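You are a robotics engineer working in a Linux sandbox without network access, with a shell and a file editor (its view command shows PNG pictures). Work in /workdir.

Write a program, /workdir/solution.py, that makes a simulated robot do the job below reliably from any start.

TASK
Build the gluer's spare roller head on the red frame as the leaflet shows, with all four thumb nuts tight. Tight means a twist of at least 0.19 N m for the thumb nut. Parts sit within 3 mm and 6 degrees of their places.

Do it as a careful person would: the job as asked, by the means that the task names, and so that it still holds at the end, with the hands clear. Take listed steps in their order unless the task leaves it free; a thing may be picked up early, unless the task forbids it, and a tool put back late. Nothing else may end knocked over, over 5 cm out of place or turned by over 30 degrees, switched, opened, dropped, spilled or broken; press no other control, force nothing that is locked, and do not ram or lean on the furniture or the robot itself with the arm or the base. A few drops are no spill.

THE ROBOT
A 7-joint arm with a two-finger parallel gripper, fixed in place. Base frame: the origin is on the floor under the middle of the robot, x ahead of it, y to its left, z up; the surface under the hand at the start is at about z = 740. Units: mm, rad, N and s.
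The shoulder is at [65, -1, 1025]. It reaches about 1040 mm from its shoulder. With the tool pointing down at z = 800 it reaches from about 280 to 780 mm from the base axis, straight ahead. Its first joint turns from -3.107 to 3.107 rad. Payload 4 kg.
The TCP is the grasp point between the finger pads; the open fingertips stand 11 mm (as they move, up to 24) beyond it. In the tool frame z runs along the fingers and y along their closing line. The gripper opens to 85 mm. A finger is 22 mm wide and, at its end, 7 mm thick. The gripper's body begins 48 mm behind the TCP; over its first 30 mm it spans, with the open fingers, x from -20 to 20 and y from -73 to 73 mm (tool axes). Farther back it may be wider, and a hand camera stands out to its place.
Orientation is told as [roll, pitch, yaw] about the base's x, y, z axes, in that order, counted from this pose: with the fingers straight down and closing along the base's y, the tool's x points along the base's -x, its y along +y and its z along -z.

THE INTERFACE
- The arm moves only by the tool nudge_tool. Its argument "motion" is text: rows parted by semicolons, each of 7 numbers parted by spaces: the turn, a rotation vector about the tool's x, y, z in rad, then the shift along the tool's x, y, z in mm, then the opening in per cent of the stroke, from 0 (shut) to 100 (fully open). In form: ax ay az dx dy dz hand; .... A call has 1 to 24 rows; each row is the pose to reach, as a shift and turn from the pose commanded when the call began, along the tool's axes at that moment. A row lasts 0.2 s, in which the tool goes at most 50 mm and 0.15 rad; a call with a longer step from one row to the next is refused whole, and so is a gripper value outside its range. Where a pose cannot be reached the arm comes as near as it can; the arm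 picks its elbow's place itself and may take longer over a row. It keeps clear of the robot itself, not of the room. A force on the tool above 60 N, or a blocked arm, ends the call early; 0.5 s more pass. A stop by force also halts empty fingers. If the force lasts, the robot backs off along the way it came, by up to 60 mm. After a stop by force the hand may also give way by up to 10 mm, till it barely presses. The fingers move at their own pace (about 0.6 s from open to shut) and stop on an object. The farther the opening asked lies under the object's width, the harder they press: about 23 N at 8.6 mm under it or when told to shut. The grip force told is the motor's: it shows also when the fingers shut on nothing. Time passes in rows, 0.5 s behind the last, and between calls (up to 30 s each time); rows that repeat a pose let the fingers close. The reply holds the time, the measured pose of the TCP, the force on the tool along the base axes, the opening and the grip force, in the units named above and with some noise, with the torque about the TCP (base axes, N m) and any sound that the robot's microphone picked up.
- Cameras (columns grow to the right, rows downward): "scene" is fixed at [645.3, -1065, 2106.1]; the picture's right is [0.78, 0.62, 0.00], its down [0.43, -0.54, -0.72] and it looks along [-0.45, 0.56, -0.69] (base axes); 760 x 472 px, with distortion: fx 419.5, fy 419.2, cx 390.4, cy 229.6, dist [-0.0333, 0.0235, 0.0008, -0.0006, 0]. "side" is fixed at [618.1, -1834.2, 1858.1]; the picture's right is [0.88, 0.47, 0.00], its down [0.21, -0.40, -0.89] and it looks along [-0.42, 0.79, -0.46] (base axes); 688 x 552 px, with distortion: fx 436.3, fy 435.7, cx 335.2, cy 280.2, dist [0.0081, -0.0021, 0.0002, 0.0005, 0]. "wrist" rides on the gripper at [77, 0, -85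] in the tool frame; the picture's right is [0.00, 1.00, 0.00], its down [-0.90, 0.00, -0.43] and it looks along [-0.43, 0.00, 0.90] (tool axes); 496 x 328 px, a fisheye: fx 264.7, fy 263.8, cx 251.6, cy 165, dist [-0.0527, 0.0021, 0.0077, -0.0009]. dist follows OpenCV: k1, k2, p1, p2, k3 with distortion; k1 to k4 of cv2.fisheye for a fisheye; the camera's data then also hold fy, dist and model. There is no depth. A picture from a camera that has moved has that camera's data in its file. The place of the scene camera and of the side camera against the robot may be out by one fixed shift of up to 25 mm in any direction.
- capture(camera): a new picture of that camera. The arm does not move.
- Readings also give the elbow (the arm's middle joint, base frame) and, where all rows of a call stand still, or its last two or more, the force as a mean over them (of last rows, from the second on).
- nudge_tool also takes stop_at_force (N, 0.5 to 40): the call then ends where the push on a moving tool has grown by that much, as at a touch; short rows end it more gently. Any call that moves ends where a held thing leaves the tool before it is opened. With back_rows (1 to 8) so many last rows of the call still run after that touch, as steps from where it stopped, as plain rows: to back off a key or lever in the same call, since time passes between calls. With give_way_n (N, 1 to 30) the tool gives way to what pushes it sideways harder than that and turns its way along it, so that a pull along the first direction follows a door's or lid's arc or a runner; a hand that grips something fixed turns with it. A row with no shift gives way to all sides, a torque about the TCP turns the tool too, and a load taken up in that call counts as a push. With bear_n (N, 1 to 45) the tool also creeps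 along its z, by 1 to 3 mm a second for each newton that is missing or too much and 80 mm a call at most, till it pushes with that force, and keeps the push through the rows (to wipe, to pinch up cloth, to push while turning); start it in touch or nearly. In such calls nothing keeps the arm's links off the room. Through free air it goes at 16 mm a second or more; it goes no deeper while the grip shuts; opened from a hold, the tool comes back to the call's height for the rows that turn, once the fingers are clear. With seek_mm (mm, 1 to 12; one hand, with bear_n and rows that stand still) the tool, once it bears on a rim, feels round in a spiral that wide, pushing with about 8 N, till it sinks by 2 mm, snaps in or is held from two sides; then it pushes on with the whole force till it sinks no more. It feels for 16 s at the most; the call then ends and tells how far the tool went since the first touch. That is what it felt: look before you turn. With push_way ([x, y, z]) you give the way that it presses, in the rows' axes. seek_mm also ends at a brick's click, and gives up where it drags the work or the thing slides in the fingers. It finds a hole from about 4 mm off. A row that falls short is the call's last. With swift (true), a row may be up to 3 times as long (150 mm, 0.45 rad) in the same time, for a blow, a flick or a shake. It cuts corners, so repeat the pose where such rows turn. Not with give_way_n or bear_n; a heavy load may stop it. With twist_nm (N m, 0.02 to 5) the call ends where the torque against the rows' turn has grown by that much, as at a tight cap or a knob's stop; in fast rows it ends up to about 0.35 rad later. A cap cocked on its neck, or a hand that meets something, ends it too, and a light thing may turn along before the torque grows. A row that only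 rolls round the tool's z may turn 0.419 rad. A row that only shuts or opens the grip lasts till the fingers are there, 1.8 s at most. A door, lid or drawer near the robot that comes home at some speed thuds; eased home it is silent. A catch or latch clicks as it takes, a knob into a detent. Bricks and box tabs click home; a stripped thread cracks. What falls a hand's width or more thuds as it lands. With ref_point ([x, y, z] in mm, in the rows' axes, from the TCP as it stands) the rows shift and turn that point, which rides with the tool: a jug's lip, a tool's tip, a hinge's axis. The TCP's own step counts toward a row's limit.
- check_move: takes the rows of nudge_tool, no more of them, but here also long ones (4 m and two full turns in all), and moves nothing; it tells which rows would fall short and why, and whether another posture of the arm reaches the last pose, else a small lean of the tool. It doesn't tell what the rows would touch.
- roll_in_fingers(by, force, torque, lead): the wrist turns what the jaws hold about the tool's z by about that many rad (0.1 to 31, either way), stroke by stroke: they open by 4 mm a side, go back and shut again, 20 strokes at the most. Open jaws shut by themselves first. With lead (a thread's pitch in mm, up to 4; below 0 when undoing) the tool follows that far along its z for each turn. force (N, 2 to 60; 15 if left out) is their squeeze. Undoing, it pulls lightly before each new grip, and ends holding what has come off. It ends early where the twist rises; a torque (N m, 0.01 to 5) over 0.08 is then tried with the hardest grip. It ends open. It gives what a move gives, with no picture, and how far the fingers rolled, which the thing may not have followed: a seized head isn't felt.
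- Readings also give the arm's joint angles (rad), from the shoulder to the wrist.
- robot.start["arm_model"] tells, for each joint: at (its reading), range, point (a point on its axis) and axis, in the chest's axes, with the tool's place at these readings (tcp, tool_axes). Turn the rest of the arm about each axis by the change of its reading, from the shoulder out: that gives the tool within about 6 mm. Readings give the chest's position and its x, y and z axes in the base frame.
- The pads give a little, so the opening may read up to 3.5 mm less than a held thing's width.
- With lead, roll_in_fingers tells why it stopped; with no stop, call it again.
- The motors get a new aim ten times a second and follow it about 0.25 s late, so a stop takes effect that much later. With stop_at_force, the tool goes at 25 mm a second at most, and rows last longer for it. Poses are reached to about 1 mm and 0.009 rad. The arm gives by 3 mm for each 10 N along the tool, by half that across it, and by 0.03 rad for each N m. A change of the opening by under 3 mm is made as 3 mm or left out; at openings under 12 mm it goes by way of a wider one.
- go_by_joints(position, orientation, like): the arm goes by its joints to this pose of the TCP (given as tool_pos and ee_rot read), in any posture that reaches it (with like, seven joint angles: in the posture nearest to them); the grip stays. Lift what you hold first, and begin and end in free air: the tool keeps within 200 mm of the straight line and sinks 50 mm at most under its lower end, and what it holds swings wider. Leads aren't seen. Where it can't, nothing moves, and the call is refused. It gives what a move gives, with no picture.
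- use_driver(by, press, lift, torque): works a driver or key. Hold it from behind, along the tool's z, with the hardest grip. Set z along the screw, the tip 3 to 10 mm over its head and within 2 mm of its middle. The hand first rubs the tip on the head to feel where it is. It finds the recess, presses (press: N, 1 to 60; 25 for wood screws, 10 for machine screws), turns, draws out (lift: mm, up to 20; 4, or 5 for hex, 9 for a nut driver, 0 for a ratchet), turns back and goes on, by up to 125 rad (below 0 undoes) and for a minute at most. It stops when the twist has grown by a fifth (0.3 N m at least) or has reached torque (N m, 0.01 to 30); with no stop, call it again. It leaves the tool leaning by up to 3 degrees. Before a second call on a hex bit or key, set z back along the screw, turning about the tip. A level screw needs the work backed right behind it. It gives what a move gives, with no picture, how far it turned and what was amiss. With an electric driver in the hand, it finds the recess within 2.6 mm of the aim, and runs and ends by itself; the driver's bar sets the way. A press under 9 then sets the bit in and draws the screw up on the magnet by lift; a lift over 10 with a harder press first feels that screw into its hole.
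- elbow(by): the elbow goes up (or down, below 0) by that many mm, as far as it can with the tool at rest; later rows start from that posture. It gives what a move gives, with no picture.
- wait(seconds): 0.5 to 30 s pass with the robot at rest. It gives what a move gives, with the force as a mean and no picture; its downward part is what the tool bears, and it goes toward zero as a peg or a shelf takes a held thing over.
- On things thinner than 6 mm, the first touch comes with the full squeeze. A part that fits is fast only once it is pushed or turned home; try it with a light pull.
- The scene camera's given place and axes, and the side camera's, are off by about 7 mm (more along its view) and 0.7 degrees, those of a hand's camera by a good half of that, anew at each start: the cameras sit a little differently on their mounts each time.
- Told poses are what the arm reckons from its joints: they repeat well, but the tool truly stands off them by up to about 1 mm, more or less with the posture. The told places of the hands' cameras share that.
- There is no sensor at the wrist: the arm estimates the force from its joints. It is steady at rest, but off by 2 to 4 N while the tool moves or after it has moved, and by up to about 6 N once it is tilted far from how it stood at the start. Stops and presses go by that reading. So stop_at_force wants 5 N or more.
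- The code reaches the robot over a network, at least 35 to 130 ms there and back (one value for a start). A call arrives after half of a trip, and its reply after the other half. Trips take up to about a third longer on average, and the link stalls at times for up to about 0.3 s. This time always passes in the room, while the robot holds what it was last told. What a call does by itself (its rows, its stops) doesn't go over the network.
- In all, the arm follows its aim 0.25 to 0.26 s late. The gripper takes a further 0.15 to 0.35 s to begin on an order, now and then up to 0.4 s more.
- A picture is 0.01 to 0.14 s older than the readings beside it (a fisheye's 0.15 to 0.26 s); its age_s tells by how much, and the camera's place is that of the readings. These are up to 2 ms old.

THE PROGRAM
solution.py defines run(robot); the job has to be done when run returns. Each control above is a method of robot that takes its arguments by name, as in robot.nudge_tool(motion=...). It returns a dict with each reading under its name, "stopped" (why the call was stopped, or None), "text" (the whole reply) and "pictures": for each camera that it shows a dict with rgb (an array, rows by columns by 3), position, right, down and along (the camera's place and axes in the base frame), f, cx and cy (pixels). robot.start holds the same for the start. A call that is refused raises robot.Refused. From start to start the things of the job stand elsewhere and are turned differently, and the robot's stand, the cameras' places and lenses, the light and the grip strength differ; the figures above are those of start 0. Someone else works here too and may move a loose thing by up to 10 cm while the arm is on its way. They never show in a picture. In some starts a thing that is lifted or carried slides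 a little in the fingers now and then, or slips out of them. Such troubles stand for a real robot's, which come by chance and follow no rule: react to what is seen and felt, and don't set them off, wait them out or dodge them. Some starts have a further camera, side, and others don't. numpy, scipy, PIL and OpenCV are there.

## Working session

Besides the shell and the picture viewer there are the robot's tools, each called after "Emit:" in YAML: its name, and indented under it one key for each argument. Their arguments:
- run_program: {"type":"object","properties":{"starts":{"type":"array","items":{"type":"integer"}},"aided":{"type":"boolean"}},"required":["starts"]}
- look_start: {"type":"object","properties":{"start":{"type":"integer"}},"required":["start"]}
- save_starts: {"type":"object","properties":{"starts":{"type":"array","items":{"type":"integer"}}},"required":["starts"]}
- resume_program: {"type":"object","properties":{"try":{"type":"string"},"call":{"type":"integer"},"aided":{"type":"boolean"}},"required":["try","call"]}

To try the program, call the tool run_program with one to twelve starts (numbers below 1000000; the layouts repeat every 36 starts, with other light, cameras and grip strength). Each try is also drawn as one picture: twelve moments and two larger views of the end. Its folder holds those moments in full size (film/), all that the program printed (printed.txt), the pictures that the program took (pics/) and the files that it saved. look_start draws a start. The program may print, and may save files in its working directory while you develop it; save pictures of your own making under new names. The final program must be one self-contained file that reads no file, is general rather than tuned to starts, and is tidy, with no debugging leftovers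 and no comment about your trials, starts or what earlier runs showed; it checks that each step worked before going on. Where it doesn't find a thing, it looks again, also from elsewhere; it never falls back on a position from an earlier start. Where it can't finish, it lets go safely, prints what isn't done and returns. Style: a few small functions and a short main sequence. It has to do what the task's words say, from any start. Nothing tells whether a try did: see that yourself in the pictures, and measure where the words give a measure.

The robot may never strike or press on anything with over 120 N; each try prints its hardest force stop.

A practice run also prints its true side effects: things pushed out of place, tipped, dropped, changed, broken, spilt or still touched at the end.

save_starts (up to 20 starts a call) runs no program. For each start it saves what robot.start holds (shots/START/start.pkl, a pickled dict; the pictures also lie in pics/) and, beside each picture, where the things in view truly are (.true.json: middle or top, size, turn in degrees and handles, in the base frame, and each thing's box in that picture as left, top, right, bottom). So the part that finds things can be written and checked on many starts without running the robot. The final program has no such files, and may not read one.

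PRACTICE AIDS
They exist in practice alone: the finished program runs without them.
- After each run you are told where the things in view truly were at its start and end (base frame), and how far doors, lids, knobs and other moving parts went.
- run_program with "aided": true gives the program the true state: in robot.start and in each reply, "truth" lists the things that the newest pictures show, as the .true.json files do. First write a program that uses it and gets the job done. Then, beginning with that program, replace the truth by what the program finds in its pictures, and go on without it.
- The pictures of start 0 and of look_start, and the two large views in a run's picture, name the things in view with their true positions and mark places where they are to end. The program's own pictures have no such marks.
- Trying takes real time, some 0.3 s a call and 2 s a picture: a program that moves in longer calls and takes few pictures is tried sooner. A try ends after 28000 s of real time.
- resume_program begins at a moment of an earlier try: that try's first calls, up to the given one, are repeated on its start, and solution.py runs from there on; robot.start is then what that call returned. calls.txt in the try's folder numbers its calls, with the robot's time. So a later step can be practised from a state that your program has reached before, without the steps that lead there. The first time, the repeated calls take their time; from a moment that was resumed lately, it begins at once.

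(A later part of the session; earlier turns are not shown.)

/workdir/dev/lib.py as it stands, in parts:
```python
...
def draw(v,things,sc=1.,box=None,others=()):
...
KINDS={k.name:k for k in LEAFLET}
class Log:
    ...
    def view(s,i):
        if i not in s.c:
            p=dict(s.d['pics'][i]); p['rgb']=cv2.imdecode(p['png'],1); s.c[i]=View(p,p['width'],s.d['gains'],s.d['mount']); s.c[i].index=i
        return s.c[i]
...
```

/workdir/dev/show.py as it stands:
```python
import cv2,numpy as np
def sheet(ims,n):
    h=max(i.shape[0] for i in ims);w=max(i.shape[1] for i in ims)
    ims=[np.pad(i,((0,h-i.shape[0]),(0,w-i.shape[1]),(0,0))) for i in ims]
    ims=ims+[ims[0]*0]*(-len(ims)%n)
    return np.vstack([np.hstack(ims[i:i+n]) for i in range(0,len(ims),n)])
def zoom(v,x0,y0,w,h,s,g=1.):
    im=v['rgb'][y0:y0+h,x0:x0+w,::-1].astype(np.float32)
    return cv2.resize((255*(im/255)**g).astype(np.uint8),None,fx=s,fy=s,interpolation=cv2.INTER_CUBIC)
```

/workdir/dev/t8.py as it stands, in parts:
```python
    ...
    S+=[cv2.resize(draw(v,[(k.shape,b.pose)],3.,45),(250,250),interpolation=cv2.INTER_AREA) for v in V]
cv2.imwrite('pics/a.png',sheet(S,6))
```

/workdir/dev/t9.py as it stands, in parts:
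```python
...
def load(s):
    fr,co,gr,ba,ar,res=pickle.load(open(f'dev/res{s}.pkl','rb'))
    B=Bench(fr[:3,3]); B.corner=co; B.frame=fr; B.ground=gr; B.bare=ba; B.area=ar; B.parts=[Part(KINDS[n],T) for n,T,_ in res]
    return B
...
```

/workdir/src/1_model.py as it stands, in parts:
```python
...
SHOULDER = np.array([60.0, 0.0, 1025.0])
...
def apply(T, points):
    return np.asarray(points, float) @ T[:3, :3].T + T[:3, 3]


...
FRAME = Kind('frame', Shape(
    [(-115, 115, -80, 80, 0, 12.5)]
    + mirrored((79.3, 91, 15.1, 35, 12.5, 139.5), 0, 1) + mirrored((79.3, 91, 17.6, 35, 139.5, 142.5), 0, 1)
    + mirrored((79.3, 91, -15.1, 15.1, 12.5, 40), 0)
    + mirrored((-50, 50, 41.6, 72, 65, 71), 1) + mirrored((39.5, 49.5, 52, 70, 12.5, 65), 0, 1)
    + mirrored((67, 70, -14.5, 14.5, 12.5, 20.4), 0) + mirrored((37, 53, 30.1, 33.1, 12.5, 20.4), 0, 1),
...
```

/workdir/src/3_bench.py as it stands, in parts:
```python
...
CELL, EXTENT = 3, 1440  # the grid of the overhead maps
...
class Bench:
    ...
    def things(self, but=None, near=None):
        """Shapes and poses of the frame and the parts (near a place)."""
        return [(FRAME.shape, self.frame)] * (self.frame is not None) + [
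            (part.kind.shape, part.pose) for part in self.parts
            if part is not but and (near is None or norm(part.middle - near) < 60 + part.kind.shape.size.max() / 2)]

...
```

View /workdir/runs/012_start0/film.png

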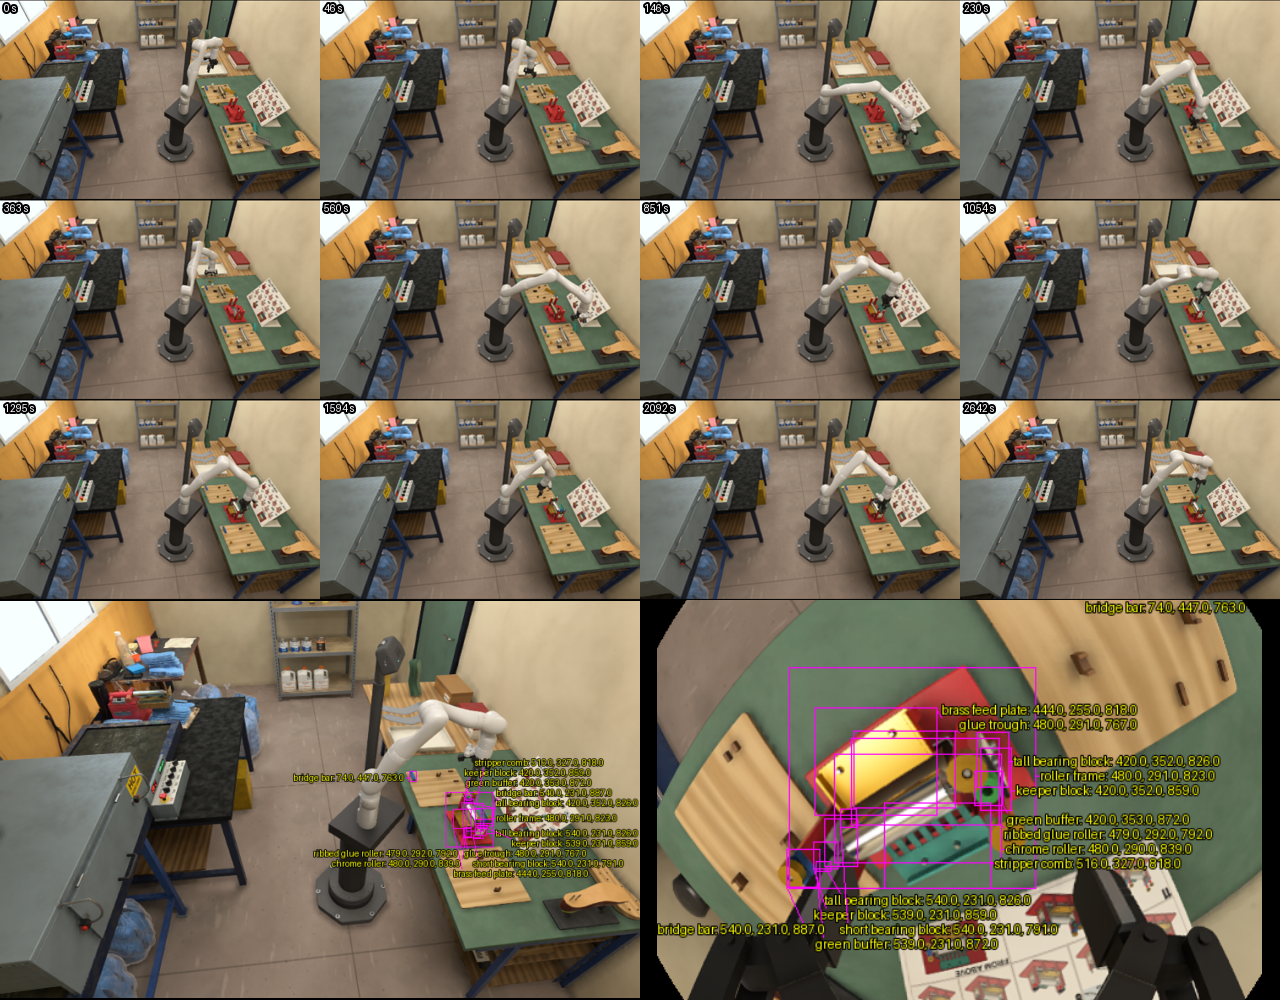

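```bash
cd /workdir && ls -ld --time-style=full-iso runs/01[012]*/film.png solution.py | cut -c30-; L=runs/012_start0/log.txt; grep '^p147 roll' $L | cut -c140-; grep '^p171' $L | tail -3 | cut -c140-; grep -A0 '^p141' $L; grep 'seek' $L | cut -c190-; grep frame $L | awk '{$1="";$2="";print}' | tr '\n' ';' | cut -c1-2600; grep down $L | cut -c1-80 | head -8; head -3 runs/012_start0/calls.txt | cut -c1-200; tail -2 runs/012_start0/calls.txt | cut -c1-200
```

```text
855 1970-01-01 00:00:00.000000000 +0000 runs/010_start1/film.png
585 1970-01-01 00:00:00.000000000 +0000 runs/011_start1/film.png
787 1970-01-01 00:00:00.000000000 +0000 runs/012_start0/film.png
745 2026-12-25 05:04:19.287863416 +0000 solution.py
 gripper_width: 37.6 / gripper_force: 0.0 / fingers rolled: 15.882 / strokes: 6
/ gripper_width: 35.6 / gripper_force: 0.2 / fingers rolled: 15.708 / strokes: 6
/ gripper_width: 35.6 / gripper_force: 0.0 / fingers rolled: 6.51 / strokes: 5 / stopped: the twist at the wrist rose to the torque asked for
/ gripper_width: 35.6 / gripper_force: 0.1 / fingers rolled: 16.232 / strokes: 6
 gripper_width: 35.6 / gripper_force: 0.0 / fingers rolled: 15.708 / strokes: 6
 gripper_width: 35.6 / gripper_force: 0.1 / fingers rolled: 5.864 / strokes: 4 / stopped: the twist at the wrist rose to the torque asked for
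p141 down [0.19 0.24 0.72] None [-0.1, -0.3, 1.6]
p141 grip 18.2 22.9 [1.2, -0.3, 1.8]
p141 lift 0.0 stopped in row 6: the held thing left the tool; the commanded pose is now the measured one [1.1, 0.2, 1.0]
p141 TROUBLE the bridge bar is not in the fingers
orce: 19.6 / the tool went since the first touch: [0.6, 0.8, -2.6]
per_force: 20.3 / the tool went since the first touch: [1.1, 0.5, -0.6] / stopped in row 2: it sank and bears again, or is held from two sides; the commanded pose is now the measured one
rce: 22.7 / the tool went since the first touch: [0.8, 0.3, -0.1] / stopped in row 2: it sank and bears again, or is held from two sides; the commanded pose is now the measured one
ce: 23.2 / the tool went since the first touch: [0.3, 0.3, -0.1] / stopped in row 2: it sank and bears again, or is held from two sides; the commanded pose is now the measured one
  [-0.9 -0.1 -0.1 -0. 0.1 -0.1] e0.56 l843;  [ 0.9 -0.5 0. 0.2 -0.1 0.3] e0.69 l1915;  [-0. 0.3 -0.8 -0.1 0. -0.2] e0.60 l2882;  [ 0.1 0.4 0.3 0. -0. 0.2] e0.59 l3104;  [ 0.3 -0.2 0.2 0.1 0.1 -0. ] e0.61 l2953;  [-0.1 -0.1 0.1 -0. -0. -0. ] e0.62 l3148;  [-0.4 0. -0.3 -0. -0.1 -0.1] e0.56 l1671;  [-0. -0.3 0.1 0. -0.1 0.1] e0.56 l2787;  [-0.2 0. -0.8 -0. 0.1 -0.1] e0.56 l2089;  [ 0.2 -0.2 0.9 0.1 -0.1 0.2] e0.70 l2146;  [ 0.5 0.9 -0. -0.1 0.1 -0.1] e0.57 l2341;  [ 0.1 -0.6 0.2 -0.1 0.1 0. ] e0.48 l2277;  [-0.9 0.1 -0.9 0. 0.1 0. ] e0.53 l1704;  [ 0.2 0.3 0.2 0.1 0. -0. ] e0.58 l2114;  [ 0.2 -0.2 0.3 -0. -0.1 0.1] e0.57 l1636;  [ 0.4 0.4 0.2 0.1 0. -0.1] e0.58 l1743;  [-1.3 -0.7 -0.6 -0. 0.1 -0.1] e0.47 l1259;  [ 0.6 -0.3 0.7 -0. -0.1 0.2] e0.47 l1713;  [ 0.2 0.6 -0.9 0. 0.1 -0.3] e0.58 l1659;  [ 0. -0.1 0.1 -0. 0.1 0.1] e0.59 l2122;  [ 0.1 -0.3 0.7 -0.1 -0.2 -0. ] e0.59 l1744;  [ 0.3 -0.5 -0.1 -0.1 0. 0.2] e0.56 l1746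;  [-0.4 0.9 -0.3 0.2 -0. -0.2] e0.58 l1677;  [ 0. -0.1 0.2 0. -0.1 0. ] e0.60 l1879;  [ 0.5 -0.1 0.4 -0.1 0. 0. ] e0.60 l1687;  [-0. -0.5 0.2 -0.1 0. -0.1] e0.52 l1909;  [-0.6 0.6 -0.7 0.2 -0. -0. ] e0.55 l1494;  [ 0.1 0.1 -0. 0.1 -0. 0. ] e0.59 l1499;  [-0.2 -0.4 -0.1 -0. 0. -0.1] e0.60 l1391;  [ 0.2 0.1 -0.4 -0. 0. 0. ] e0.61 l1403;  [ 0.2 0.2 0.3 -0.1 -0. 0. ] e0.57 l1345;  [ 0. -0.2 -0.1 -0. -0. 0. ] e0.56 l1335;  [ 0.1 0.1 0.9 -0. 0.1 -0.1] e0.65 l1461;  [-0. -0.1 0.2 -0. 0. 0. ] e0.67 l1413;  [ 0.3 0.3 -0.2 -0. -0. 0.1] e0.63 l1100;  [-0. -0.2 -0.5 -0.1 -0. -0. ] e0.61 l1105;
p19 down [-0.4  -0.03 -0.14] None [-0.1, 1.0, 1.5]
p27 down [-0.26 -0.31  0.6 ] None [0.2, 1.0, 1.5]
p35 down [-0.53  0.28 -0.24] None [1.3, -1.4, 0.9]
p40 down [-0.37 -0.08  0.59] None [-0.5, 0.8, 1.9]
p48 down [-0.12  0.47 -0.62] None [-0.1, 0.8, 1.8]
p56 down [ 0.57  0.37 -0.53] None [-0.1, -0.1, 1.6]
p64 down [-0.21  0.15 -0.01] None [0.4, 0.3, 0.8]
p72 down [ 0.51 -0.02  0.15] None [-0.3, 0.3, 1.6]
1 5.5 s nudge_tool
2 6.3 s nudge_tool
3 7.1 s nudge_tool
1275 2642.0 s nudge_tool
1276 2642.2 s capture
```

```bash
cd /workdir && cat > dev/v.py <<'E'
# v.py RUN scale cols idx...  : draws the noted poses on the given pictures
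from lib import *
L=Log(sys.argv[1]); sc=float(sys.argv[2]); S=[]
for a in sys.argv[4:]:
    i=int(a.rstrip('cr')); v=L.view(i); th={}
    for n in L.notes:
        if len(n)==5 and i in n[4]: th[n[2]]=((KINDS.get(n[2]) or FRAME).shape,n[3])
    th=list(th.values())
    if 'r' in a: im=cv2.resize(v.lens['rgb'][:,:,::-1],None,fx=sc,fy=sc,interpolation=cv2.INTER_CUBIC)
    elif 'c' in a: im=draw(v,th,sc*2.4,68,th[:1] if len(th)>1 else ())
    else: im=draw(v,th[:1],sc)
    S.append(cv2.putText(np.ascontiguousarray(im),str(i),(4,14),0,.5,(255,255,255),1))
cv2.imwrite('pics/a.png',sheet(S,int(sys.argv[3])))
E
python dev/v.py 012_start0 1 3 20 21 22 55 57 59 63 65 67
```

```text
(no output)
```

View /workdir/pics/a.png

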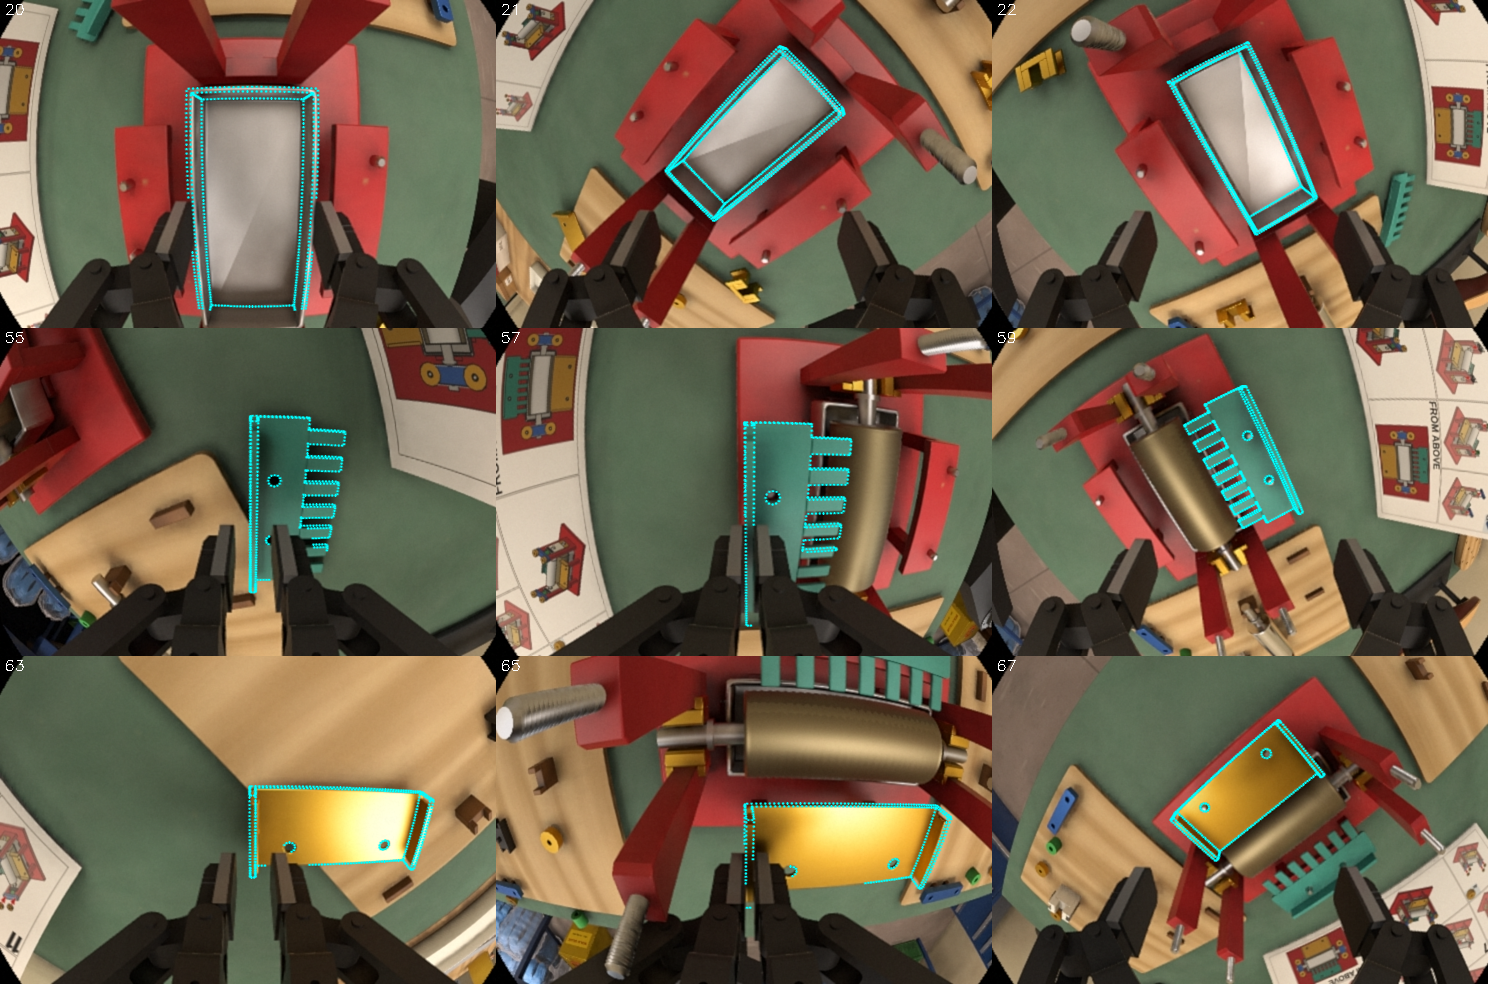

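```bash
cd /workdir && cat > dev/t10.py <<'E'
from t9 import *
S=[]
for s in (17,4,12,3,0,19):
    B=load(s)
    im=np.dstack([B.area*90,B.bare*120,np.clip((B.ground-740)*8,0,255)]).astype(np.uint8)
    for sh,T in B.things():
        q=((apply(T,sh.skin)[:,:2]-B.corner)/CELL).astype(int); im[q[:,1],q[:,0]]=255
    for r in (400,550,700): cv2.circle(im,tuple(int(x) for x in (SHOULDER[:2]-B.corner)/CELL),r//CELL,(0,255,255))
    S.append(im[::-1][60:450,20:])
cv2.imwrite('pics/a.png',sheet(S,3))
E
python dev/t10.py
```

```text
(no output)
```

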